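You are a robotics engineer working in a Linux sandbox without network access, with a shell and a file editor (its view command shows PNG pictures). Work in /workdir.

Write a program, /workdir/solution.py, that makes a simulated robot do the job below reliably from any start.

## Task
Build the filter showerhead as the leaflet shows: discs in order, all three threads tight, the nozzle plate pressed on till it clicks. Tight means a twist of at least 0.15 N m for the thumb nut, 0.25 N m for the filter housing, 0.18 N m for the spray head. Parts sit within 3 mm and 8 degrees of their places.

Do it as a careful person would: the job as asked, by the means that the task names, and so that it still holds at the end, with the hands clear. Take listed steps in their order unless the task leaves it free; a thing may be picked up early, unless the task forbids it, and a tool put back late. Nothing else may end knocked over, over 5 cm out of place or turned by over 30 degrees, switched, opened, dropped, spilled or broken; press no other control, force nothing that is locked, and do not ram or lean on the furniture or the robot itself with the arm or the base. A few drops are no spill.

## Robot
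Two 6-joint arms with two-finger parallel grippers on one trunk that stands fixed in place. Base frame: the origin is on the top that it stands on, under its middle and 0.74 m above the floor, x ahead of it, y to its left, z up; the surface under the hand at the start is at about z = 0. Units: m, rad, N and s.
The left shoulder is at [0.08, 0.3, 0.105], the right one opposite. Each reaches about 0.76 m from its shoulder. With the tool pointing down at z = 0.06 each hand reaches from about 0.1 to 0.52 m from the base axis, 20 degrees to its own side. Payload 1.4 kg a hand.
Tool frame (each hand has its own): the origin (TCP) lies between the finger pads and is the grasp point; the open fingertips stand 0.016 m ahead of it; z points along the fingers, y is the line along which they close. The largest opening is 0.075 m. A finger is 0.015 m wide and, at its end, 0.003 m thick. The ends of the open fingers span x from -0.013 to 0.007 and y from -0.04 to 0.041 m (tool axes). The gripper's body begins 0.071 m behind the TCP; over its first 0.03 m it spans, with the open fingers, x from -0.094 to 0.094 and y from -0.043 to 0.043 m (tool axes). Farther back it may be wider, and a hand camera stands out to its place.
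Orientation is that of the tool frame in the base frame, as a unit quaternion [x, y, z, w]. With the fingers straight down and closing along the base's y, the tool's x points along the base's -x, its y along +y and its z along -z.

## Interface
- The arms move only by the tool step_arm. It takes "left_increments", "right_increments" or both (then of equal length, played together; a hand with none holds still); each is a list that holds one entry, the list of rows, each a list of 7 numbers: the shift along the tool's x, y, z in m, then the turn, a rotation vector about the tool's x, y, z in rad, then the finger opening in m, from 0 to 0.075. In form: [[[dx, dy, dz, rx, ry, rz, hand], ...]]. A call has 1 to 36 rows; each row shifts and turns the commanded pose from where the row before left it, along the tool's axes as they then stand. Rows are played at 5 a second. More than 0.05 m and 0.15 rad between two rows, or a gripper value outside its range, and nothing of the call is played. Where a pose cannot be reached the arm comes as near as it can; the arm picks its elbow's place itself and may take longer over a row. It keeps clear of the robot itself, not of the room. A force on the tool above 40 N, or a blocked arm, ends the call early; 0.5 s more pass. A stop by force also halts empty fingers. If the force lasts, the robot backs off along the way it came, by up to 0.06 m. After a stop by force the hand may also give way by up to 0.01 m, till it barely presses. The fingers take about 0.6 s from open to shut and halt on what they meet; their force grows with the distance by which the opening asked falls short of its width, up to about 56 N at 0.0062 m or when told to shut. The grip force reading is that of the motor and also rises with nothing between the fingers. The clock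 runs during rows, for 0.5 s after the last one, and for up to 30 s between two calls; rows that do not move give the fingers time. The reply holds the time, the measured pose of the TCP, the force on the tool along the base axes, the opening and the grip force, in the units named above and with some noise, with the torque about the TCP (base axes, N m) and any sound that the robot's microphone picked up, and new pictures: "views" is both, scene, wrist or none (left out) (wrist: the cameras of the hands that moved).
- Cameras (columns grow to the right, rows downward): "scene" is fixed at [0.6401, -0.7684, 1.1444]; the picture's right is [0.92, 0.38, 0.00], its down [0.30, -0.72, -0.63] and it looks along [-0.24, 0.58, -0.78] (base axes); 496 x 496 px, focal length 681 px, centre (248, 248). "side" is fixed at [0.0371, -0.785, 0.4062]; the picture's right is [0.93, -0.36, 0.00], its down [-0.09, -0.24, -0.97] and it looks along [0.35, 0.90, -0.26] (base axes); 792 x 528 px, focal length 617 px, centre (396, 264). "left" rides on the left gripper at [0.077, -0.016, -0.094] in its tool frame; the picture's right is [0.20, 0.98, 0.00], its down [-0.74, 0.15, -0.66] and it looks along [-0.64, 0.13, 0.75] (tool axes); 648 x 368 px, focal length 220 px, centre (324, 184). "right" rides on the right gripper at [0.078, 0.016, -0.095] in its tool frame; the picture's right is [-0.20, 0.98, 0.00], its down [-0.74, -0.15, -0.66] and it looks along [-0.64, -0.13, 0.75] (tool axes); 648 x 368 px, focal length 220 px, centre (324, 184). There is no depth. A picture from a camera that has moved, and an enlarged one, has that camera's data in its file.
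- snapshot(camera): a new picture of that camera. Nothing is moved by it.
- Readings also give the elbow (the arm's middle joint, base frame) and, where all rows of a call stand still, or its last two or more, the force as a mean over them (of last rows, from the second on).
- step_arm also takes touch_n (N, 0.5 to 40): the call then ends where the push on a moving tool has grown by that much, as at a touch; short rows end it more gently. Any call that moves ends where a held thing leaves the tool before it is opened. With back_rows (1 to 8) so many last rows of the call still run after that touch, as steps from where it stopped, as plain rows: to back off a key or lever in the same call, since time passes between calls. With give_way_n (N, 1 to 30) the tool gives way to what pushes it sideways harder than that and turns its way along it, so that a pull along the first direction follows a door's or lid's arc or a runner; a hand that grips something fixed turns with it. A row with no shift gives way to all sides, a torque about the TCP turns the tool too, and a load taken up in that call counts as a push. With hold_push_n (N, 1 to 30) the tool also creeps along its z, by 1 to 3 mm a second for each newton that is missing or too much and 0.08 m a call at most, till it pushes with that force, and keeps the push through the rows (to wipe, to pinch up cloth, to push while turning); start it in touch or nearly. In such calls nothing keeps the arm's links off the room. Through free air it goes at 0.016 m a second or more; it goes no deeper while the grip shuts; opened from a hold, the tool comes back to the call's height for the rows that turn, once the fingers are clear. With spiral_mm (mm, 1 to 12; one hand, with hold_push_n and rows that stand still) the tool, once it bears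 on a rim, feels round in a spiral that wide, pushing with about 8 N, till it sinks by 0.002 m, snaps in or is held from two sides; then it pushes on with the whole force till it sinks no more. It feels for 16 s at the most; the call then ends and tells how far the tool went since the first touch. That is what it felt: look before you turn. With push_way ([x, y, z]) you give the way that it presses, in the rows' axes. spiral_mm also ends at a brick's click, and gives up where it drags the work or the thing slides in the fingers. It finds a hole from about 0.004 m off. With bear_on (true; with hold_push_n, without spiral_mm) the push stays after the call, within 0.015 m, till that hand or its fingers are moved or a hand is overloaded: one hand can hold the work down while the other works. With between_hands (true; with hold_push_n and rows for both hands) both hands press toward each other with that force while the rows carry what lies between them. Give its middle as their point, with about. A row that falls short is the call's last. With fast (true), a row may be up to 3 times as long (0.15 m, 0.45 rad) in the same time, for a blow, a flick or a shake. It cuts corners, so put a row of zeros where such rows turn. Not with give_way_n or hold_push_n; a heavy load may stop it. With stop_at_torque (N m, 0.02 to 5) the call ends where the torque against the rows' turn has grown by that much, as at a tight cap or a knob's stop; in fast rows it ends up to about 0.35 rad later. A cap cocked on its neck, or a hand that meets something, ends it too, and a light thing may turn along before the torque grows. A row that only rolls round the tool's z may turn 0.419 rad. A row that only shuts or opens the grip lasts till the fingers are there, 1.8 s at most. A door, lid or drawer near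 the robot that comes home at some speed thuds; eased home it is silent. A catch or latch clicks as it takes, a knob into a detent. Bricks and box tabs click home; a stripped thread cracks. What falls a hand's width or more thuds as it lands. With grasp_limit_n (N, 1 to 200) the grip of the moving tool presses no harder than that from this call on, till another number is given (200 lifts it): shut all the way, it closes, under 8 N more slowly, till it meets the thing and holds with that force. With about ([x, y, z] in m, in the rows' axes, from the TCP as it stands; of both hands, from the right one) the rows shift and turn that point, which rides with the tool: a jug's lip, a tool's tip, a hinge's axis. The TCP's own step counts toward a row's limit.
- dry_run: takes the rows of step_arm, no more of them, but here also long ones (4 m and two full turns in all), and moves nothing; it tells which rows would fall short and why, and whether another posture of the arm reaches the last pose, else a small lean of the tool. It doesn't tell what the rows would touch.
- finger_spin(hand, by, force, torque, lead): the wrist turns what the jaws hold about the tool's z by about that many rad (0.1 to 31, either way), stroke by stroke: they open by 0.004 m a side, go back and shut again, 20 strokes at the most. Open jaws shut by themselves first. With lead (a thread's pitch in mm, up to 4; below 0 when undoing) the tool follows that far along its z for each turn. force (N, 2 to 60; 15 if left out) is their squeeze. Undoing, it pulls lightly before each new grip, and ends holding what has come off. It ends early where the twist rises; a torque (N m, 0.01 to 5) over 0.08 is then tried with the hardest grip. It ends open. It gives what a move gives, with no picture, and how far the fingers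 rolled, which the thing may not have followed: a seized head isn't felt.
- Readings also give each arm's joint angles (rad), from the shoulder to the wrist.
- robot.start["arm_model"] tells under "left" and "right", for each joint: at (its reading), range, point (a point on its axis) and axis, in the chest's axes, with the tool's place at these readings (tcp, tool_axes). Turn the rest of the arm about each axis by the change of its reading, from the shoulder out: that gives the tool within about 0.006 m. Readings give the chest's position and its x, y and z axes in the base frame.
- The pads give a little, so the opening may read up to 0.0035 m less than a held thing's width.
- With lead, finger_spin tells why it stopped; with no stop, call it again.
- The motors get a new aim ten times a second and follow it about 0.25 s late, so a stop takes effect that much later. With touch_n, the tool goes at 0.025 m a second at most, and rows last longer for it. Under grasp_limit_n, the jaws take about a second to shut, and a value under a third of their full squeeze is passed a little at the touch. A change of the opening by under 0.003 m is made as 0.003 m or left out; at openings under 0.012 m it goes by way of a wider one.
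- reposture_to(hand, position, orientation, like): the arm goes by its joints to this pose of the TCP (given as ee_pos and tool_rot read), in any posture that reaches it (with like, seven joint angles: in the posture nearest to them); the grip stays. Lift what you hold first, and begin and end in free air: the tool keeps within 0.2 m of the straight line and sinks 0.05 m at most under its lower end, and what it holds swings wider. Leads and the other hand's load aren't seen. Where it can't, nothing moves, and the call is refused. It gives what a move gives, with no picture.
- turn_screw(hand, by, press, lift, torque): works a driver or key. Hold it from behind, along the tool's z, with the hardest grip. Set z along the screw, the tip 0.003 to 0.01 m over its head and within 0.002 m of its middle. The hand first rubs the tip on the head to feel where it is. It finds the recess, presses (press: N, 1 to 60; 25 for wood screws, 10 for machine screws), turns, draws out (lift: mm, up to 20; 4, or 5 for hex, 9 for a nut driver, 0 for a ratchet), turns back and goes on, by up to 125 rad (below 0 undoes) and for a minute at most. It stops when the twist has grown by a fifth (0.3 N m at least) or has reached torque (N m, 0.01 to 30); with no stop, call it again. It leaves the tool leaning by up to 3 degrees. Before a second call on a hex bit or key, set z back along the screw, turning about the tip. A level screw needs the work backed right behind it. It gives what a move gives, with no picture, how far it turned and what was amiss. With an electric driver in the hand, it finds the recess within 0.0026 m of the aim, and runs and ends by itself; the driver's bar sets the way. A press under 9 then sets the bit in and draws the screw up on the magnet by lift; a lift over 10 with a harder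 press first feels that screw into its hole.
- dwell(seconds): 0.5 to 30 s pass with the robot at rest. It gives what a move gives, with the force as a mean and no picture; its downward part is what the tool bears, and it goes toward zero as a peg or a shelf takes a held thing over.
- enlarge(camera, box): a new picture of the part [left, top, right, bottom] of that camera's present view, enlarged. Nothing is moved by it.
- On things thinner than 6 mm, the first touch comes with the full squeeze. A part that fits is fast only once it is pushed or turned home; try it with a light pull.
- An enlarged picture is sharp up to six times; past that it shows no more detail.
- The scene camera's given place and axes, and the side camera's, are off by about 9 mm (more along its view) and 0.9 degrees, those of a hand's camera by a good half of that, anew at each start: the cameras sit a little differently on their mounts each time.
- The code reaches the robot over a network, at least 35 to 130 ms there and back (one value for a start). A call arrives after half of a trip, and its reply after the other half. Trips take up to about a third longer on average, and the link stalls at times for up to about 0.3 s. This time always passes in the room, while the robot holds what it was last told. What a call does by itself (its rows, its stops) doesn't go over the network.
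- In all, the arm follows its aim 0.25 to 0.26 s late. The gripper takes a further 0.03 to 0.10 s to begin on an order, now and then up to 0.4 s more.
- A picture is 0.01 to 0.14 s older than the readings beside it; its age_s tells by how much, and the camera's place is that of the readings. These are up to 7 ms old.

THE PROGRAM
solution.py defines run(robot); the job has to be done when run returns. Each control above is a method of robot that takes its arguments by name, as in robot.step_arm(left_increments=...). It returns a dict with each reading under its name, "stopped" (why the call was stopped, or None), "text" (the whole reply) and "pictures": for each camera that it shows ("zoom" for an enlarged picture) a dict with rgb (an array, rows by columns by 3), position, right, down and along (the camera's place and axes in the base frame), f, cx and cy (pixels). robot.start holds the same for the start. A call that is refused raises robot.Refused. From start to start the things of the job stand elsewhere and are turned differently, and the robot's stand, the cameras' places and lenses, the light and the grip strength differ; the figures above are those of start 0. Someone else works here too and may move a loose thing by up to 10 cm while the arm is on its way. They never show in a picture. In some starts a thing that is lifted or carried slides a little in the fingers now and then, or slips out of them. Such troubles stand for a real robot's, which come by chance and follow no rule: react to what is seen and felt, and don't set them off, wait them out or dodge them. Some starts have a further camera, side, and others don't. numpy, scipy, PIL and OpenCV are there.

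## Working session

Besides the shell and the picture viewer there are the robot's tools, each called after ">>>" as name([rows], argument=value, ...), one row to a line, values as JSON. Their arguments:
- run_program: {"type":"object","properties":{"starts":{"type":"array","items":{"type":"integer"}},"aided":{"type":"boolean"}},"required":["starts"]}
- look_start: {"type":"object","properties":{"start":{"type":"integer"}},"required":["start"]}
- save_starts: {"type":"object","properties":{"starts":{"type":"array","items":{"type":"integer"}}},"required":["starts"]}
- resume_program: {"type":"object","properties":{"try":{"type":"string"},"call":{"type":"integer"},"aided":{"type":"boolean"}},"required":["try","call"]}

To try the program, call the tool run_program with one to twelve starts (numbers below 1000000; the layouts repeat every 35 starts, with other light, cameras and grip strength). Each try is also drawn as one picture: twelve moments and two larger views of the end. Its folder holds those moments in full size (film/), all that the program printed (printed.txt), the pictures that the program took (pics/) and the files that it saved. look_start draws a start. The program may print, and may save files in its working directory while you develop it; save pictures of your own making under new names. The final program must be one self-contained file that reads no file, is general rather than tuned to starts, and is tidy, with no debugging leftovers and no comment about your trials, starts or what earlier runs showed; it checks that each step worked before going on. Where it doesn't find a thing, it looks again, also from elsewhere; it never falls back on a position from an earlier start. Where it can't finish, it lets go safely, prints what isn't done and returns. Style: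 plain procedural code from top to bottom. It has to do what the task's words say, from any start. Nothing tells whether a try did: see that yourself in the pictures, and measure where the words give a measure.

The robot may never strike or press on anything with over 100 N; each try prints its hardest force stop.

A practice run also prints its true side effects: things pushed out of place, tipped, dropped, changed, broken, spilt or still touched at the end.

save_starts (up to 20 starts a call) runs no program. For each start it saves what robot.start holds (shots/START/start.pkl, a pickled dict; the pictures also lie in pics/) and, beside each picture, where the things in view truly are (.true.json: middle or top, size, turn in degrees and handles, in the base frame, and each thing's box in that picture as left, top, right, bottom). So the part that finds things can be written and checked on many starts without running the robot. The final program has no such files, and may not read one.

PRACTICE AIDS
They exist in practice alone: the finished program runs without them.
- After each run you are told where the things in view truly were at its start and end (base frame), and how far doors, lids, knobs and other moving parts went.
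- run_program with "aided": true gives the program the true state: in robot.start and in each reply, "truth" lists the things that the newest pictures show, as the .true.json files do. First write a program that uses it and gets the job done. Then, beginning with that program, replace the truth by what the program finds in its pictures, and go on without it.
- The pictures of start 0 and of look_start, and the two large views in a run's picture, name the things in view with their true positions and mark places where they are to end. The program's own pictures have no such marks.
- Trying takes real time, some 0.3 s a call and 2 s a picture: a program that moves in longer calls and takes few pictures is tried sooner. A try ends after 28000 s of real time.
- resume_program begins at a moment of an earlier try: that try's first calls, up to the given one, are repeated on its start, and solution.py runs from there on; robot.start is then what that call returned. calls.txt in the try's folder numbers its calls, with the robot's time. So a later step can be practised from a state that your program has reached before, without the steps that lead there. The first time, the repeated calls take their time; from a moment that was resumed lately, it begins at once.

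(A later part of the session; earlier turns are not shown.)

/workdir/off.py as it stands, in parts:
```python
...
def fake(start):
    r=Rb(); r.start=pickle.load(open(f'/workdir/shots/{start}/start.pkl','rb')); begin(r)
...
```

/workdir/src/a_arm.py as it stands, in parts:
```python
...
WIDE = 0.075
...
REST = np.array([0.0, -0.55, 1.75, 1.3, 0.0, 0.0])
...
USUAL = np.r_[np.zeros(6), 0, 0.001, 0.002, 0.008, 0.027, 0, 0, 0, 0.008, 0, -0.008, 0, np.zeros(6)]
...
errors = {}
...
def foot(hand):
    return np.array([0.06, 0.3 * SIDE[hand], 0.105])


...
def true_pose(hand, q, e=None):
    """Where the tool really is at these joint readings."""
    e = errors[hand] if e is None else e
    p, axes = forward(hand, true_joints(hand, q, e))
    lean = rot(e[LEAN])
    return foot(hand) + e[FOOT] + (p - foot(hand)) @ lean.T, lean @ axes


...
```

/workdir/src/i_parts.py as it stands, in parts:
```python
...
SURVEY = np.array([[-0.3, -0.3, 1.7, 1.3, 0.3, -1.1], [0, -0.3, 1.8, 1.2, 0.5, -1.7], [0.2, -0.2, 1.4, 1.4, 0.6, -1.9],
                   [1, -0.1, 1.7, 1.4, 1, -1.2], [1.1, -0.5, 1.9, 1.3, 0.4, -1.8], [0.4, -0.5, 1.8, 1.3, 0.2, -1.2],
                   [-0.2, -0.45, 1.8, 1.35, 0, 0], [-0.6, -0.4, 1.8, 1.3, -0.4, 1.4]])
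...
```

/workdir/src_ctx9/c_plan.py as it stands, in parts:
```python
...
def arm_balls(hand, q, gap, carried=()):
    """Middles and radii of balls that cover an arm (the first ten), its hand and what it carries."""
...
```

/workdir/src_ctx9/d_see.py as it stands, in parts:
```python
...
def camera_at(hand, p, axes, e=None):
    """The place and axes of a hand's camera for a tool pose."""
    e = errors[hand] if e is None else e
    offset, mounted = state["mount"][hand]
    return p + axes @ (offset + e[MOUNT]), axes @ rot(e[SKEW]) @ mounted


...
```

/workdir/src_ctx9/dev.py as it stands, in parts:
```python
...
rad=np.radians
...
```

```bash
cd /workdir && cat src/d_see.py src/e_match.py src/f_colour.py src/h_find.py
```

```text
# ---------------------------------------------------------------- pictures

def camera_axes(picture):
    return Rotation.from_matrix(np.array([picture["right"], picture["down"], picture["along"]]).T).as_matrix()


def camera_at(hand, p, axes, e=None):
    """The place and axes of a hand's camera for a tool pose."""
    e = errors[hand] if e is None else e
    offset, mounted = state["mount"][hand]
    return p + axes @ (offset + e[MOUNT]), axes @ rot(e[SKEW]) @ mounted


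def view_of(hand, picture):
    """A hand camera's picture, with the joint readings at which it was taken."""
    return placed({"hand": hand, "q": joints(hand), "gap": width(hand), "other": (joints(OTHER[hand]), width(OTHER[hand])),
                   "rgb": np.asarray(picture["rgb"]),
                   "f": picture["f"], "c": np.array([picture["cx"], picture["cy"]]) - 0.5})


def placed(view):
    """Sets where the camera really was, by the present knowledge of the arm."""
    view["p"], view["R"] = camera_at(view["hand"], *true_pose(view["hand"], view["q"]))
    return view


def project(view, points):
    local = (points - view["p"]) @ view["R"]
    return view["c"] + view["f"] * local[..., :2] / np.maximum(local[..., 2:], 1e-3)


def rays(view, pixels):
    flat = (np.asarray(pixels) - view["c"]) / view["f"]
    return unit(np.concatenate([flat, np.ones(flat.shape[:-1] + (1,))], -1) @ view["R"].T)


def snapshot(hand):
    return view_of(hand, command("snapshot", camera=hand)["pictures"][hand])


def close_up(hand, point, radius):
    """An enlarged picture of what lies within a radius of a point."""
    f, size = state["lens"][hand]
    p, axes = camera_at(hand, *pose(hand))
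    local = (point - p) @ axes
    depth = max(local[2], 0.03)
    half = np.clip(f * radius * norm(local) / depth ** 2, size[1] / 12, size[1] / 2) * size / size[1]
    corner = np.clip(size / 2 + f * local[:2] / depth - half, 0, size - 2 * half)
    box = [int(v) for v in (*corner, *(corner + 2 * half))]
    return view_of(hand, command("enlarge", camera=hand, box=box)["pictures"]["zoom"])


def begin(robot):
    """Takes in the robot's first readings."""
    state.update(robot=robot, reply=robot.start, mount={}, lens={})
    for hand in SIDE:
        errors[hand], opening[hand], load[hand] = USUAL.copy(), WIDE, ()
        aim[hand] = p, axes = forward(hand, joints(hand))
        picture = robot.start["pictures"][hand]
        state["mount"][hand] = (np.array(picture["position"]) - p) @ axes, axes.T @ camera_axes(picture)
        state["lens"][hand] = picture["f"], np.array(np.shape(picture["rgb"])[1::-1])


# ---------------------------------------------------------------- matching outlines of round things

def frame(axis):
    """Axes whose z is the given one."""
    x = unit(np.cross([0, 1, 0] if abs(axis[1]) < 0.9 else [1, 0, 0], axis))
    return np.array([x, np.cross(axis, x), axis]).T


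def hidden(shape, points, eye):
    """Which points the round body with this profile (radius, height) hides from the eye."""
    a, b = shape[:-1], shape[1:]
    way, far = unit(eye - points), norm(eye - points)[:, None]
    x, y, z, dx, dy, dz = (column[:, None] for column in (*points.T, *way.T))
    flat = np.abs(b[:, 1] - a[:, 1]) < 1e-6
    with np.errstate(all="ignore"):
        t = (a[flat, 1] - z) / dz
        r = np.hypot(x + t * dx, y + t * dy)
        covered = ((t > 0.0007) & (t < far) & ((r - a[flat, 0]) * (r - b[flat, 0]) < 0)).any(1)
        a, b = a[~flat], b[~flat]
        slope = (b[:, 0] - a[:, 0]) / (b[:, 1] - a[:, 1])
        r, dr = a[:, 0] - 2e-5 + slope * (z - a[:, 1]), slope * dz
        square, linear = dx * dx + dy * dy - dr * dr, x * dx + y * dy - r * dr
        root = np.sqrt(linear * linear - square * (x * x + y * y - r * r))
        for t in ((root - linear) / square, (-root - linear) / square):
            covered |= ((t > 0.0007) & (t < far) & ((z + t * dz - a[:, 1]) * (z + t * dz - b[:, 1]) < 0)).any(1)
    return covered


def outline(shape, eye, gap):
    """Points on the visible rims and flanks of a round body, and the way the line runs at each."""
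    points, ways = [], []
    for i, (r, z, sharp) in enumerate(shape):
        if r > 0:
            angle = np.linspace(0, 2 * np.pi, max(16, int(2 * np.pi * r / gap)), endpoint=False)
            out = eye[0] * np.cos(angle) + eye[1] * np.sin(angle) - r
            facing = [dz * out > dr * (eye[2] - z) for dr, dz, _ in np.diff(shape[max(i - 1, 0):i + 2], axis=0)]
            angle = angle[(facing[0] != facing[-1]) | (sharp > 0)]
            points.append(np.c_[r * np.cos(angle), r * np.sin(angle), 0 * angle + z])
            ways.append(np.c_[-np.sin(angle), np.cos(angle), 0 * angle])
    for (r0, z0, _), (r1, z1, _) in zip(shape, shape[1:]):
        cosine = (r0 + (r1 - r0) * (eye[2] - z0) / (z1 - z0)) / norm(eye[:2]) if z1 - z0 > 0.0012 else 1
        if abs(cosine) < 1:
            count = max(2, int((z1 - z0) / gap))
            for angle in np.arctan2(eye[1], eye[0]) + np.array([1, -1]) * np.arccos(cosine):
                a, b = (np.array([r * np.cos(angle), r * np.sin(angle), z]) for r, z in ((r0, z0), (r1, z1)))
                points.append(a + (np.arange(count)[:, None] + 0.5) / count * (b - a))
                ways.append(np.tile(unit(b - a), (count, 1)))
    points, ways = np.vstack(points), np.vstack(ways)
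    seen = ~hidden(shape, points, eye)
    return points[seen], ways[seen]


def inside(view, pixels, border=3):
    return ((pixels > border) & (pixels < np.array(view["rgb"].shape[1::-1]) - 1 - border)).all(-1)


def behind_robot(view, points, trim):
    """Which points the robot, made a little thinner, hides from a view."""
    if "robot" not in view:
        hand = view["hand"]
        own = np.column_stack(arm_balls(hand, view["q"], view["gap"]))[np.r_[:10, 10 + np.flatnonzero(hand_balls(hand, WIDE)[:, 2] > -0.09)]]
        view["robot"] = np.vstack([own, np.column_stack(arm_balls(OTHER[hand], *view["other"])), MAST * [1, 1, 1, 0.8],
                                   [(*foot(h)[:2], z, 0.04) for h in SIDE for z in (0.045, 0.105)]]) - [*view["p"], 0]
    middles, radii = view["robot"][:, :3], view["robot"][:, 3] - trim
    along = unit(points - view["p"]) @ middles.T
    return ((along > 0) & (along < norm(points - view["p"])[..., None]) & (norm(middles) ** 2 - along ** 2 < radii ** 2)).any(-1)


def contour(view, thing):
    """The outline of a round thing, flattened along its dent if it has one: its points from its foot, and their normals in the picture."""
    shape, p, axes, dent = thing["shape"], thing["p"], frame(thing["axis"]), thing.get("dent", np.zeros(3))
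    eye = (view["p"] - p) @ axes
    if not inside(view, project(view, p + shape[:, 1:2] * thing["axis"]), -view["f"] * 0.04 / norm(eye)).any():
        return np.zeros((0, 3)), np.zeros((0, 2))
    points, ways = np.array(outline(shape, eye, max(2.5 * norm(eye) / view["f"], 0.0006))) @ axes.T @ (np.eye(3) - np.outer(unit(dent), dent))
    pixels = project(view, p + points)
    along = unit(project(view, p + points + 1e-4 * ways) - pixels)
    seen = inside(view, pixels) & ~behind_robot(view, p + points, 0.001) & (points @ thing["axis"] > thing.get("from", -1))
    if "tower" in view:
        seen &= ~hidden(view["tower"]["shape"], p + points - view["tower"]["p"], view["p"] - view["tower"]["p"])
    return points[seen], np.c_[along[:, 1], -along[:, 0]][seen]


def sample(image, pixels, how=cv2.INTER_LINEAR):
    grid = np.clip(pixels, -9, 9999).reshape(-1, pixels.shape[-2], 2).astype(np.float32)
    values = cv2.remap(image, grid, None, how, borderMode=cv2.BORDER_REPLICATE)
    return values.reshape(pixels.shape[:-1] + image.shape[2:])


def soft(view):
    if "soft" not in view:
        view["soft"] = cv2.GaussianBlur(np.sqrt(view["rgb"].astype(np.float32) / 255), (0, 0), 0.7)
    return view["soft"]


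def best_shift(view, pixels, normals, reach):
    """The shift, of up to about so many pixels, that lays an outline best on edges that run its way."""
    if "grain" not in view:
        x, y = (cv2.Sobel(soft(view), -1, k, 1 - k) / 8 for k in (1, 0))
        view["grain"] = np.dstack([(x * x - y * y).sum(-1), (2 * x * y).sum(-1)]) / ((x * x + y * y).sum(-1, keepdims=True) + 1e-4)
    grain = cv2.GaussianBlur(view["grain"], (0, 0), reach / 22)
    shifts = np.stack(np.meshgrid(*[np.linspace(-reach, reach, 31)] * 2), -1).reshape(-1, 2)
    doubled = np.c_[normals[:, 0] ** 2 - normals[:, 1] ** 2, 2 * normals[:, 0] * normals[:, 1]]
    scores = np.einsum("snk,nk->s", sample(grain, shifts[:, None] + pixels), doubled)
    return shifts[(scores * (1 - 0.25 * (norm(shifts) / reach) ** 2)).argmax()]


def edges(view, pixels, normals, reach):
    """The clearest edge near each pixel along its normal, and how much to trust it."""
    steps = np.arange(-reach - 1, reach + 1.01, 0.5)
    across = pixels[:, None] + steps[:, None] * normals[:, None]
    along = np.c_[-normals[:, 1], normals[:, 0]][:, None]
    strip = sum(sample(soft(view), across + k * along, cv2.INTER_CUBIC) for k in (-1.5, 0, 1.5)) / 3
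    slope = norm(np.gradient(strip, 0.5, axis=1))
    peaks = (slope[:, 1:-1] >= slope[:, :-2]) & (slope[:, 1:-1] > slope[:, 2:])
    best = (peaks * np.sqrt(slope[:, 1:-1]) * np.exp(-0.5 * (steps[1:-1] / reach) ** 2)).argmax(1) + 1
    a, b, c = (slope[np.arange(len(pixels)), best + k] for k in (-1, 0, 1))
    offset = np.where(peaks.any(1), steps[best] + 0.25 * (a - c) / np.minimum(a - 2 * b + c, -1e-9), 0)
    return pixels + offset[:, None] * normals, peaks.any(1) * np.clip(b / 0.03, 0, 1)


# ---------------------------------------------------------------- colours

# Lightness, redness and yellowness (see tint), and how much each may differ.
COLOURS = {"table": ((4.9, 0.015, 0.01), (0.45, 0.055, 0.05)), "pale": ((5.25, 0.16, 0.1), (0.35, 0.05, 0.045)),
           "black": ((3.75, 0.2, 0.15), (0.5, 0.15, 0.2)), "red": ((4.55, 0.9, 0.4), (0.45, 0.32, 0.15)),
           "orange": ((4.85, 0.58, 0.58), (0.35, 0.13, 0.13)), "yellow": ((4.9, 0.29, 0.85), (0.45, 0.1, 0.27)),
           "green": ((5.05, -0.01, 0.27), (0.45, 0.06, 0.09)), "blue": ((4.6, -0.33, -0.42), (0.5, 0.14, 0.14)),
           "wood": ((5.05, 0.29, 0.34), (0.4, 0.07, 0.09))}


def pixel_grid(view, step):
    rows, columns = view["rgb"].shape[:2]
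    return np.stack(np.meshgrid(np.arange(step // 2, columns, step), np.arange(step // 2, rows, step)), -1)


def on_level(view, pixels, z):
    """Where the rays through these pixels meet a level plane."""
    way = rays(view, pixels)
    return view["p"] + way * ((z - view["p"][2]) / np.minimum(way[..., 2:], -1e-3))


def open_view(view):
    """A mask of the pixels in which the robot itself does not show."""
    if "open" not in view:
        met = behind_robot(view, view["p"] + rays(view, pixel_grid(view, 4)), 0)
        view["open"] = cv2.resize(1 - met.astype(np.float32), view["rgb"].shape[1::-1]) > 0.9
    return view["open"]


def logs(view):
    r, g, b = np.moveaxis(np.log(cv2.GaussianBlur(view["rgb"].astype(np.float32), (0, 0), 0.7) + 10), -1, 0)
    return np.dstack([(r + g + b) / 3, r - g, g - b])


def find_cast(views):
    """A camera's colour cast, from the bluest part of the table."""
    some = np.vstack([logs(view)[4::8, 4::8][norm(on_level(view, pixel_grid(view, 8), 0)[..., :2] - [0.3, 0]) < 0.5] for view in views])
    some = some[some[:, 0] > 4.5]
    low, high = np.percentile(some[:, 1] + some[:, 2], [3, 25])
    state["cast", views[0]["hand"]] = np.median(some[abs(some[:, 1] + some[:, 2] - (low + high) / 2) < (high - low) / 2], 0) * [0, 1, 1]


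def tint(view):
    """Each pixel's lightness, redness and yellowness as logarithms, the last two counted from the table's."""
    return logs(view) - state["cast", view["hand"]].astype(np.float32)


def painted(view, colour):
    """For each pixel, how much it is of a colour and whether it can be seen at all, from 0 to 200."""
    if colour not in view:
        t = tint(view)
        odds = {name: np.exp(-0.5 * (((t - np.float32(mean)) / np.float32(spread)) ** 2).sum(-1)) for name, (mean, spread) in COLOURS.items()}
        total = 0.1 + sum(odds.values())
        likes = {name: 1.1 * odd / total for name, odd in odds.items()}
        slope = np.sqrt(sum(cv2.Sobel(t[..., 0], -1, k, 1 - k) ** 2 for k in (0, 1)))
        likes["edge"] = cv2.GaussianBlur(np.clip(slope / 0.3 - 0.15, 0, 1), (0, 0), 1)
        likes["thin"] = np.clip(cv2.morphologyEx(t[..., 0], cv2.MORPH_BLACKHAT, np.ones((9, 9))) / 0.5 - 0.4, 0, 1) * (t[..., 1] < 0.45)
        seen = 200 * np.pad(open_view(view)[1:-1, 1:-1], 1).astype(np.float32)
        view.update({name: np.dstack([like * seen + 0.5, seen]).astype(np.uint8) for name, like in likes.items()})
    return view[colour]


def filtered(view, colour):
    """The view with all but one colour blanked for the search for edges."""
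    like = painted(view, colour)[..., :1] / np.float32(200)
    return {**{key: value for key, value in view.items() if key != "grain"}, "soft": like * soft(view) + 0.7 * (1 - like)}


def share(views, colour, points):
    """How much of a colour the views show at each of these points."""
    total = sum(sample(painted(view, colour), project(view, points)).astype(np.float32) for view in views)
    return total[..., 0] / (total[..., 1] + 20)


def blobs(view):
    """The middles and colours of the round patches that the table surrounds."""
    t = tint(view)
    things = cv2.morphologyEx(((norm(t[..., 1:]) > 0.16) | (t[..., 0] < 4.2) | ~open_view(view)).astype(np.uint8),
                              cv2.MORPH_OPEN, np.ones((3, 3), np.uint8))
    found = []
    for border in cv2.findContours(things, cv2.RETR_LIST, cv2.CHAIN_APPROX_NONE)[0]:
        pixels = border[:, 0]
        if len(pixels) < 20 or not inside(view, pixels, 1).all() or not open_view(view)[pixels[:, 1], pixels[:, 0]].all():
            continue
        (_, radius), middle = cv2.minEnclosingCircle(on_level(view, pixels, 0.007)[:, :2].astype(np.float32)), pixels.mean(0)
        area, hull = cv2.contourArea(border), cv2.contourArea(cv2.convexHull(border))
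        ring = (middle + 0.7 * (pixels - middle)).astype(int)
        if 0.005 < radius < 0.05 and area > 0.9 * hull and things[ring[:, 1], ring[:, 0]].mean() > 0.8:
            found.append((middle, np.median(t[ring[:, 1], ring[:, 0]], 0)))
    return found


# ---------------------------------------------------------------- finding things by their colours

def hoop(radius, z, count=12):
    angle = np.linspace(0, 2 * np.pi, count, endpoint=False) + 100 * radius
    return np.c_[radius * np.cos(angle), radius * np.sin(angle), np.full(count, z)] / 1000


def dots(xs, ys, z):
    return np.array([(x, y, z) for x in xs for y in ys]) / 1000


def fringe(x, y, z):
    return np.vstack([dots((-x, x), (-0.7 * y, 0, 0.7 * y), z), dots((-0.8 * x, -0.3 * x, 0.3 * x, 0.8 * x), (-y, y), z)])


def patch(colour, radius, z, hole=True):
    """The marks of a round patch: its colour inside the rim, not outside or in its hole, and table around it."""
    return [(np.vstack([hoop(0.6 * radius, z, 6), hoop(0.85 * radius, z)]), colour, 0.8 if hole else 0.5),
            (hoop(1.2 * radius + 2, z), colour, -0.8), (hoop(2, z - 2, 3), colour, -0.3 if hole else 0.3),
            (hoop(1.2 * radius + 12, 0, 8), "table", 0.2)]


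# What each kind of thing shows as it lies about: points (mm), their colour and their weight.
MARKS = {
    "pale": patch("pale", 23, 10), "copper": patch("yellow", 23, 13), "carbon": patch("black", 23, 13),
    "clay": patch("orange", 23, 13), "zeolite": patch("green", 23, 13), "nut": patch("blue", 14, 11),
    "plate": patch("pale", 29, 13, False), "head": patch("pale", 25, 62, False),
    "limiter": [(hoop(3, 14, 6), "yellow", 0.8), (hoop(13, 12, 6), "yellow", -1), (hoop(16, 5, 6), "table", 0.2)],
    "seal": [(hoop(27.5, 20, 24), "red", 1.3), (hoop(20, 20), "red", -1)],
    "washer": [(hoop(8.7, 20), "thin", 1.2), (hoop(15, 20), "thin", -1), (hoop(19, 20), "black", -1)],
    "board": [(np.vstack([fringe(66, 36, 8), dots((20,), (-20, 20), 8)]), "wood", 0.7), (fringe(75, 45, 8), "wood", -0.7),
              (hoop(27.5, 20) - [0.024, 0, 0], "red", 0.4)],
    "block": [(fringe(46, 36, 28), "wood", 0.5), (hoop(17, 74), "pale", 0.3),
              (np.vstack([fringe(47, 37, 15), dots((-65, -57, 57, 65), (-6, 6), 2)]), "table", -0.5),
              (np.vstack([dots((-63, 63), (-32, -22, 22, 32), 0), dots((-40, -15, 15, 40), (-52, 52), 10)]), "table", 0.7)],
    "housing": [(dots((-35, -15, 5, 25, 40), (-29, 29), 29), "edge", 0.5),
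                (np.vstack([dots((-65, -48, 50), (-20, 20), 50), dots((-65, -48, 50), (0,), 58)]), "edge", 0.4),
                (np.vstack([dots((-61, -53, 49), (-14, 0, 14), 55), dots((58,), (0,), 36)]), "table", -0.7),
                (np.vstack([dots((-50, -20, 10, 40), (-43, 43), 29), dots((-15, 0, 15), (-10, 10), 40)]), "edge", -0.5),
                (np.vstack([dots((-50, -20, 10, 40), (-45, 45), 29), dots((63,), (-24, 24), 29)]), "table", 0.7)],
    "leaflet": [(np.vstack([dots(range(-195, 200, 39), (-95 + z / 2,), z) for z in (20, 100, 200)]), "pale", 0.3),
                (np.vstack([dots(range(-175, 180, 25), (-95 + z / 2,), z) for z in (45, 110, 175)]), "edge", 0.6),
                (dots(range(-195, 200, 39), (-115,), 0), "table", 0.3), (dots((-225, 225), (-95, -80, -65), 0), "table", 0.3)],
}


def tipped(poses):
    """The axes of poses given as x, y, z, a tilt about x and y, and a turn about z."""
    return rot(poses[..., 3:] * [1, 1, 0]) @ turn(2, poses[..., 5])


def likeness(kind, views, poses):
    """How well a kind of thing at each of these poses explains the views; about 1 at best."""
    if len(poses) > 5000:
        return np.concatenate([likeness(kind, views, some) for some in np.array_split(poses, len(poses) // 5000 + 1)])
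    score, axes = 0, np.swapaxes(tipped(poses), 1, 2)
    for points, colour, weight in MARKS[kind]:
        score = score + weight * share(views, colour, poses[:, None, :3] + points @ axes).mean(-1)
    return score


def improve(kind, views, start, spread, count=150):
    """The best pose near this one and its likeness, by ever closer trials."""
    dice, best = np.random.RandomState(0), start[None]
    for shrink in 0.7 ** np.arange(7):
        poses = np.vstack([best, best[dice.randint(len(best), size=count)] + shrink * dice.randn(count, 6) * spread])
        scores = likeness(kind, views, poses)
        best = poses[np.argsort(-scores)[:count // 20]]
    return best[0], scores.max()


def ground(places):
    """The height of what a thing would lie on at these places."""
    rests = np.array(things["board"]["posts"] + things["stand"]["posts"][:2])
    return ((beside(places, rests) < 0.003) * rests[:, 3]).max(-1)


def candidates(kind, views, middle, reach, posts, drop=None):
    """The likeliest poses for a kind of thing within reach of a point, clear of the posts; a fallen one's marks have dropped."""
    size = norm(MARKS[kind][0][0][:, :2]).max()
    step, turns = np.clip(size / 4, 0.003, 0.04), 24 if size > 0.04 else 1
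    places = np.stack(np.meshgrid(*[np.arange(-reach, reach, step)] * 2), -1).reshape(-1, 2)
    places = places[norm(places) < reach] + middle[:2]
    places = places[beside(places, posts).min(1) > min(size / 2, 0.015)]
    if not len(places):
        return []
    places = np.c_[places, np.zeros(len(places)) if drop is None else ground(places) - drop]
    poses = np.vstack([np.c_[places, np.tile([0, 0, yaw], (len(places), 1))] for yaw in np.arange(turns) * 2 * np.pi / turns])
    scores, found = likeness(kind, views, poses), []
    for _ in range(min(12 if kind in ("housing", "block") else 3, len(poses))):
        best = poses[scores.argmax()]
        scores[(norm(poses[:, :2] - best[:2]) < 0.03) & (np.cos(poses[:, 5] - best[5]) > 0.7)] = -9
        found.append(improve(kind, views, best, np.array([step / 2, step / 2, 0, 0, 0, 0.15 * (turns > 1)])))
    return found
```

```bash
cd /workdir && cat src/g_calib.py && cat feas.py
```

```text
# ---------------------------------------------------------------- learning how the arms really stand

def tip_corners(gap):
    return np.array([[0.007, s * (gap / 2 + 0.0015), 0.016] for s in (1, -1)])


def find_tips(views):
    """The pixels of the two fingertips, which stay in place while the background changes."""
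    grey = np.median([view["rgb"].mean(-1, dtype=np.float32) for view in views], 0).astype(np.float32)
    fine = cv2.resize(grey, None, fx=5, fy=5, interpolation=cv2.INTER_CUBIC)
    dark = fine < (np.percentile(grey, 10) + np.percentile(grey, 50)) / 2
    labels = cv2.connectedComponents(dark.astype(np.uint8))[1]
    rows, columns = np.nonzero(labels == np.bincount(labels[dark]).argmax())
    p, axes = true_pose(views[0]["hand"], views[0]["q"])
    guesses = project(views[0], p + tip_corners(views[0]["gap"]) @ axes.T)[:, 0]
    tips = []
    for guess in guesses:
        side = (columns / 5 - guesses.mean()) * (guess - guesses.mean()) > 0
        top = np.sort(rows[side])[12]
        tips.append([columns[side & (rows < top + 9)].mean() / 5 - 0.4, top / 5 - 0.7])
    state["tips", views[0]["hand"]] = views[0], np.array(tips)


def softened(miss, scale):
    """Misses whose squares grow only slowly beyond a scale."""
    return np.sign(miss) * scale * np.sqrt(np.log1p((miss / scale) ** 2))


def cameras(views):
    return np.array([view["p"] for view in views]), np.array([view["R"] for view in views])


def calibrate(views, misses, more=()):
    """Finds the arms' errors, and more unknowns, that make the misses seen from these views least."""
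    hands = np.array([view["hand"] for view in views])
    q = np.array([view["q"] for view in views])

    def total(x):
        p, axes, rest = np.zeros((len(q), 3)), np.zeros((len(q), 3, 3)), [x[:48]]
        for hand, e in zip(SIDE, USUAL + SPREAD * x[:48].reshape(2, 24)):
            p[hands == hand], axes[hands == hand] = camera_at(hand, *true_pose(hand, q[hands == hand], e), e)
            view, tips = state["tips", hand]
            offset, mounted = camera_at(hand, np.zeros(3), np.eye(3), e)
            rest.append(6 * (project(dict(view, p=offset, R=mounted), tip_corners(view["gap"])) - tips).ravel())
        return np.concatenate([misses(x[48:], p, axes), *rest])

    x = least_squares(total, np.concatenate([(errors[hand] - USUAL) / SPREAD for hand in SIDE] + [more]), max_nfev=6).x
    errors.update(zip(SIDE, USUAL + SPREAD * x[:48].reshape(2, 24)))
    for view in views:
        placed(view)
    return x[48:]


def calibrate_roughly(views):
    """Makes the views agree on where the coloured patches lie, whatever they are."""
    calibrate(views, lambda *_: [])
    spots = [(i, np.r_[(pixel - view["c"]) / view["f"], 1], colour) for i, view in enumerate(views) for pixel, colour in blobs(view)]
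    if len(spots) < 10:
        raise Trouble("too little is seen on the table")
    index, ways, colours = (np.array(column) for column in zip(*spots))
    a, b = np.nonzero((index[:, None] < index) & (norm((colours[:, None] - colours) * [0.4, 1, 1]) < 0.25))

    def apart(p, axes):
        way = apply(axes[index], ways)
        ground = p[index] + way * (0.01 - p[index, 2:]) / np.minimum(way[:, 2:], -0.1)
        return (ground[a] - ground[b])[:, :2]

    for reach in (0.1, 0.04, 0.015):
        near = norm(apart(*cameras(views))) < reach
        a, b = a[near], b[near]
        calibrate(views, lambda _, p, axes: softened(apart(p, axes).ravel(), reach / 5) / 0.003)


# ---------------------------------------------------------------- measuring where things are

def refine(things, views, reaches=(3, 2, 1), arms=False):
    """Shifts and tilts things, each by about its play, till their outlines lie on the edges in the views.

    The reaches, in mm, say how far off an edge may be in each round. With arms, the arms' errors are learnt too."""
    first = np.array([[thing["p"], thing["axis"]] for thing in things])
    play = np.array([thing["play"] for thing in things])
    frames = np.array([frame(axis) for axis in first[:, 1]])
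    x = np.zeros(5 * len(things))

    def moves(x):
        x = x.reshape(-1, 5)
        return x[:, :3] * play[:, [0, 0, 1]], rot(apply(frames[:, :, :2], x[:, 3:] * play[:, 2:]))

    for reach in reaches:
        turns, found = moves(x)[1], []
        for k, thing in enumerate(things):
            for i, view in enumerate(views):
                points, normals = contour(view, thing)
                if len(points) > 5:
                    pixels = max(1.5, reach / 1000 * view["f"] / norm(view["p"] - thing["p"]))
                    at = project(view, thing["p"] + points)
                    if pixels > 8:
                        edge, trust = edges(view, at + best_shift(view, at, normals, pixels), normals, 3 + pixels / 8)
                    else:
                        edge, trust = edges(view, at, normals, pixels)
                    weight = np.sqrt(trust * 10000 / view["f"] / (len(points) + 30))
                    found.append(np.c_[np.tile([k, i, view["f"], max(0.5, pixels / 4)], (len(points), 1)), points @ turns[k], normals, edge - view["c"], weight, trust])
        if not found:
            return np.zeros(len(things))
        found = np.vstack(found)
        (k, i), (f, scale), (weight, trust) = found[:, :2].T.astype(int), found[:, 2:4].T, found[:, 11:].T

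        def off_edge(x, p, axes):
            shifts, turns = moves(x)
            local = np.einsum("ni,nij->nj", (first[:, 0] + shifts)[k] + np.einsum("nij,nj->ni", turns[k], found[:, 4:7]) - p[i], axes[i])
            return ((f[:, None] * local[:, :2] / local[:, 2:] - found[:, 9:11]) * found[:, 7:9]).sum(1)

        def misses(x, p, axes):
            return np.r_[weight * softened(off_edge(x, p, axes), scale), x]

        x = calibrate(views, misses, x) if arms else least_squares(misses, x, args=cameras(views), max_nfev=8).x
        for thing, (p, axis), shift, turned in zip(things, first, *moves(x)):
            thing.update(p=p + shift, axis=turned @ axis)
    on_edge = trust * np.exp(-(off_edge(x, *cameras(views)) / (1.5 * scale)) ** 2)
    return np.bincount(k, on_edge, len(things)) / (np.bincount(k, minlength=len(things)) + 10)
from off import *
import time
def layout(s,seed=0):
    fake(0); things.clear(); tried.clear(); rs=np.random.RandomState(seed*100+s); T=list(WORLD[s])
    for h in SIDE:
        errors[h]=USUAL+(seed>0)*SPREAD*0.7*rs.randn(24); errors[h][FOOT.start+2]*=0.3
        q=REST; sg=SIDE[h]; state['reply']=dict(state['reply']); state['reply'][h+'_joint angles']=[-sg*q[0],q[1],0,q[2],q[3],np.pi/2,0]; state['reply'][h+'_ee_pos']=forward(h,q)[0]
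    sl=next(t for t in T if t['name']=='housing seal'); yaw=rad(sl['yaw']); A=turn(2,yaw+np.pi/2); c=np.array(sl['centre'])*[1,1,0]
    at=lambda n,p,y: thing_at(n,np.r_[p[0],p[1],0,0,0,y])
    note(at('stand',c+A@[0.07,0.164,0],yaw)); note(at('board',c+A@[0,-0.025,0],yaw))
    L=[t for t in T if t['name']=='leaflet']
    note(at('leaflet',L[0]['centre']+A@[-0.012,-0.01,0],rad(L[0]['yaw']+4)) if L else at('leaflet',c+A@[0.35,0.41,0],yaw+0.14))
    for n in PARTS:
        t=next((t for t in T if t['name'].startswith(TN.get(n,n))),None)
        if t is None: continue
        T.remove(t); th=at(n,t['centre'],rad(t['yaw']))
        if n=='washer' and t['tilt']>10:
            d=unit((np.array(t['centre'])-things['board']['p']-turn(2,yaw)@[0.046,0,0])*[1,1,0]); th['axis']=UP*np.cos(rad(t['tilt']))+d*np.sin(rad(t['tilt'])); th['p']=np.array(t['centre'])-0.0025*th['axis']
        note(th)
import off
off.share=lambda v,c,p: np.ones(p.shape[:-1])
def plan(n):
    uses=uses_at_tower(n); cost,hand,tilt,hd=choose_grasp(things[n],uses)
    if cost<=0.6: return ''
    state['views']=[]; sh=choose_shift(things[n],uses)
    return f" {n[:5]}:{cost:.1f}/{sh[0]:.1f}"+(f"t{np.degrees(sh[2]):.0f}" if np.isfinite(sh[0]) else '')+('!!!' if np.isinf(min(cost,sh[0])) else '')
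if __name__=='__main__':
  seed=int(sys.argv[1])
  for s in map(int,sys.argv[2:]):
    layout(s,seed); out=''; t0=time.time()
    for n in PARTS:
        if n not in things: out+=f' ({n[:5]})'; continue
        out+=plan(n)
        if n in THREADS:
            try: w=widest_stroke(n); out+=f' [{n[:4]} {np.degrees(w[3]-w[4]):.0f}]' if w[3]-w[4]<1.3 else ''
            except Trouble: out+=f' [{n} !!!]'
        note(dict(things[n],p=tower_at(PARTS[n]['seat']),axis=UP))
    print(s,np.round(tower_at(0)[:2],2),out,round(time.time()-t0),flush=True)
```

```bash
cd /workdir && cat off.py | head -40 && cat > t_ext.py <<'E'
from off import *
fake(0)
h='right'; errors[h]=USUAL.copy()
def ext(q):
    m,r=arm_balls(h,q,WIDE); d=m-foot(h)
    o=[]
    for a in (0,-22,-45,-67,-90):
        n=np.array([np.cos(rad(a)),np.sin(rad(a)),0]); o.append((d@n+r).max())
    cp,cR=camera_at(h,*true_pose(h,q))
    g=cp+cR[:,2]*(-cp[2]/cR[2,2])
    return np.round(o,3),'low',round((m[:,2]-r)[4:].min(),3),'cam',cp.round(2),'looks',g[:2].round(2)
print('start',ext(np.array([0,0.43,1.3,1.4,0,0])))
print('rest',ext(REST))
for q in SURVEY: print(q,ext(q*[-1,1,1,1,-1,-1]))
E
python3 t_ext.py
```

```text
import pickle,sys,numpy as np,glob
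exec(''.join(open(f).read() for f in sorted(glob.glob('/workdir/src/[a-z]_*.py'))+['/workdir/src/dev.py']))
from tools import montage
class Rb: pass
def fake(start):
    r=Rb(); r.start=pickle.load(open(f'/workdir/shots/{start}/start.pkl','rb')); begin(r)
def fix(v):
    o=v.get('other',REST); v['other']=o if isinstance(o,tuple) else (o,WIDE); return v
def views(run,tag="*"): return [fix(dict(pickle.load(open(f,"rb")),name=f.split("/")[-1][:-4])) for f in sorted(glob.glob(f"/workdir/runs/{run}{chr(42) if len(run)==3 else str()}/views/*_{tag}.pkl"))]
def flip(im): return np.ascontiguousarray(im[::-1,::-1])
def draw(v,X,col=(255,0,0),im=None,k=1):
    if im is None: im=cv2.resize(v['rgb'],None,fx=k,fy=k,interpolation=cv2.INTER_CUBIC)
    for u in (project(v,X)+0.5)*k-0.5:
        if abs(u).max()<5000: cv2.circle(im,tuple(np.round(u*16).astype(int)),8,col,-1,cv2.LINE_AA,4)
    return im
def gridpic(v,o,ax,r,z0,z1,s=0.0001,every=0.005):
    ax=np.array(ax,float); u=unit(np.cross(ax,v['p']-o))
    a,z=np.meshgrid(np.arange(-r,r,s),np.arange(z1,z0,-s)); m=project(v,o+a[...,None]*u+z[...,None]*ax).astype(np.float32)
    im=cv2.remap(v['rgb'],m,None,2)
    for k in range(int(np.ceil(z0/every)),int(z1/every)+1):
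        i=min(im.shape[0]-1,int(round((z1-k*every)/s))); im[i,::5]=(255,0,0); cv2.putText(im,str(round(k*every*1000)),(0,i),0,0.4,(255,255,0))
    for k in range(-int(r/every),int(r/every)+1): im[::5,min(im.shape[1]-1,int(round((r+k*every)/s)))]=(255,0,0)
    return im
def bundle(V,shapefn,d0,p0,ax0=UP,sp=(0.01,0.01,1e-5),sa=1e-5,sd=0.002,reaches=(12,8,5,3,2,1.5,1.5),group=None,sv=(0.001,0.003)):
    """dims d (mm), pose, per-view perturbation"""
    d0=np.array(d0,float); n=len(d0); group=group or list(range(len(V))); G=max(group)+1
    sig=np.r_[np.ones(n)*sd*1000,sp,[sa]*3,np.tile([sv[0]]*3+[sv[1]]*3,G)]; x=np.zeros(len(sig))
    def un(x):
        y=x*sig; W=[dict(v,p=v['p']+y[n+6+6*g:n+9+6*g],R=rot(y[n+9+6*g:n+12+6*g])@v['R']) for v,g in zip(V,group)]
        return d0+y[:n],np.array(p0)+y[n:n+3],rot(y[n+3:n+6]),W
    def sh(d): return np.array(shapefn(*d),float)*[0.001,0.001,1]
    for v in V: soft(v)
    for w in reaches:
        d,p,A,W=un(x); S=sh(d); M=[]
        for v in W:
            ax=A@ax0; P,nr=contour(v,S,p,ax); E,wt=edges(v,project(v,p+P),nr,w)
            z=P@ax; rad_=P-z[:,None]*ax; r=norm(rad_); rz=np.c_[r,z]
            a,b=S[:-1,:2],S[1:,:2]; t=np.clip(((rz[:,None]-a)*(b-a)).sum(-1)/(((b-a)**2).sum(-1)+1e-14),0,1); k=norm(a+t[...,None]*(b-a)-rz[:,None]).argmin(1)
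            M.append((unit(rad_)@A,k,t[np.arange(len(k)),k],nr,E,wt))
        def f(x):
start (array([0.482, 0.45 , 0.355, 0.228, 0.068]), 'low', np.float64(0.115), 'cam', array([ 0.32, -0.28,  0.23]), 'looks', array([ 0.51, -0.32]))
rest (array([0.256, 0.257, 0.219, 0.153, 0.068]), 'low', np.float64(0.247), 'cam', array([ 0.14, -0.28,  0.29]), 'looks', array([ 1.37, -0.45]))
[-0.3 -0.3  1.7  1.3  0.3 -1.1] (array([0.31 , 0.249, 0.16 , 0.068, 0.062]), 'low', np.float64(0.222), 'cam', array([ 0.19, -0.12,  0.35]), 'looks', array([ 0.49, -0.22]))
[ 0.  -0.3  1.8  1.2  0.5 -1.7] (array([0.319, 0.294, 0.229, 0.144, 0.045]), 'low', np.float64(0.223), 'cam', array([ 0.3 , -0.16,  0.38]), 'looks', array([ 0.39, -0.24]))
[ 0.2 -0.2  1.4  1.4  0.6 -1.9] (array([0.344, 0.311, 0.261, 0.189, 0.093]), 'low', np.float64(0.306), 'cam', array([ 0.34, -0.22,  0.48]), 'looks', array([ 0.42, -0.26]))
[ 1.  -0.1  1.7  1.4  1.  -1.2] (array([0.303, 0.333, 0.349, 0.346, 0.302]), 'low', np.float64(0.218), 'cam', array([ 0.28, -0.41,  0.41]), 'looks', array([ 0.44, -0.43]))
[ 1.1 -0.5  1.9  1.3  0.4 -1.8] (array([0.227, 0.268, 0.284, 0.26 , 0.236]), 'low', np.float64(0.225), 'cam', array([ 0.27, -0.42,  0.38]), 'looks', array([ 0.2 , -0.51]))
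[ 0.4 -0.5  1.8  1.3  0.2 -1.2] (array([0.269, 0.281, 0.264, 0.21 , 0.127]), 'low', np.float64(0.227), 'cam', array([ 0.25, -0.24,  0.35]), 'looks', array([ 0.4 , -0.57]))
[-0.2  -0.45  1.8   1.35  0.    0.  ] (array([0.275, 0.255, 0.196, 0.113, 0.064]), 'low', np.float64(0.209), 'cam', array([ 0.14, -0.27,  0.28]), 'looks', array([ 0.75, -0.24]))
[-0.6 -0.4  1.8  1.3 -0.4  1.4] (array([0.289, 0.248, 0.178, 0.121, 0.092]), 'low', np.float64(0.227), 'cam', array([ 0.26, -0.32,  0.36]), 'looks', array([ 0.43, -0.05]))
```

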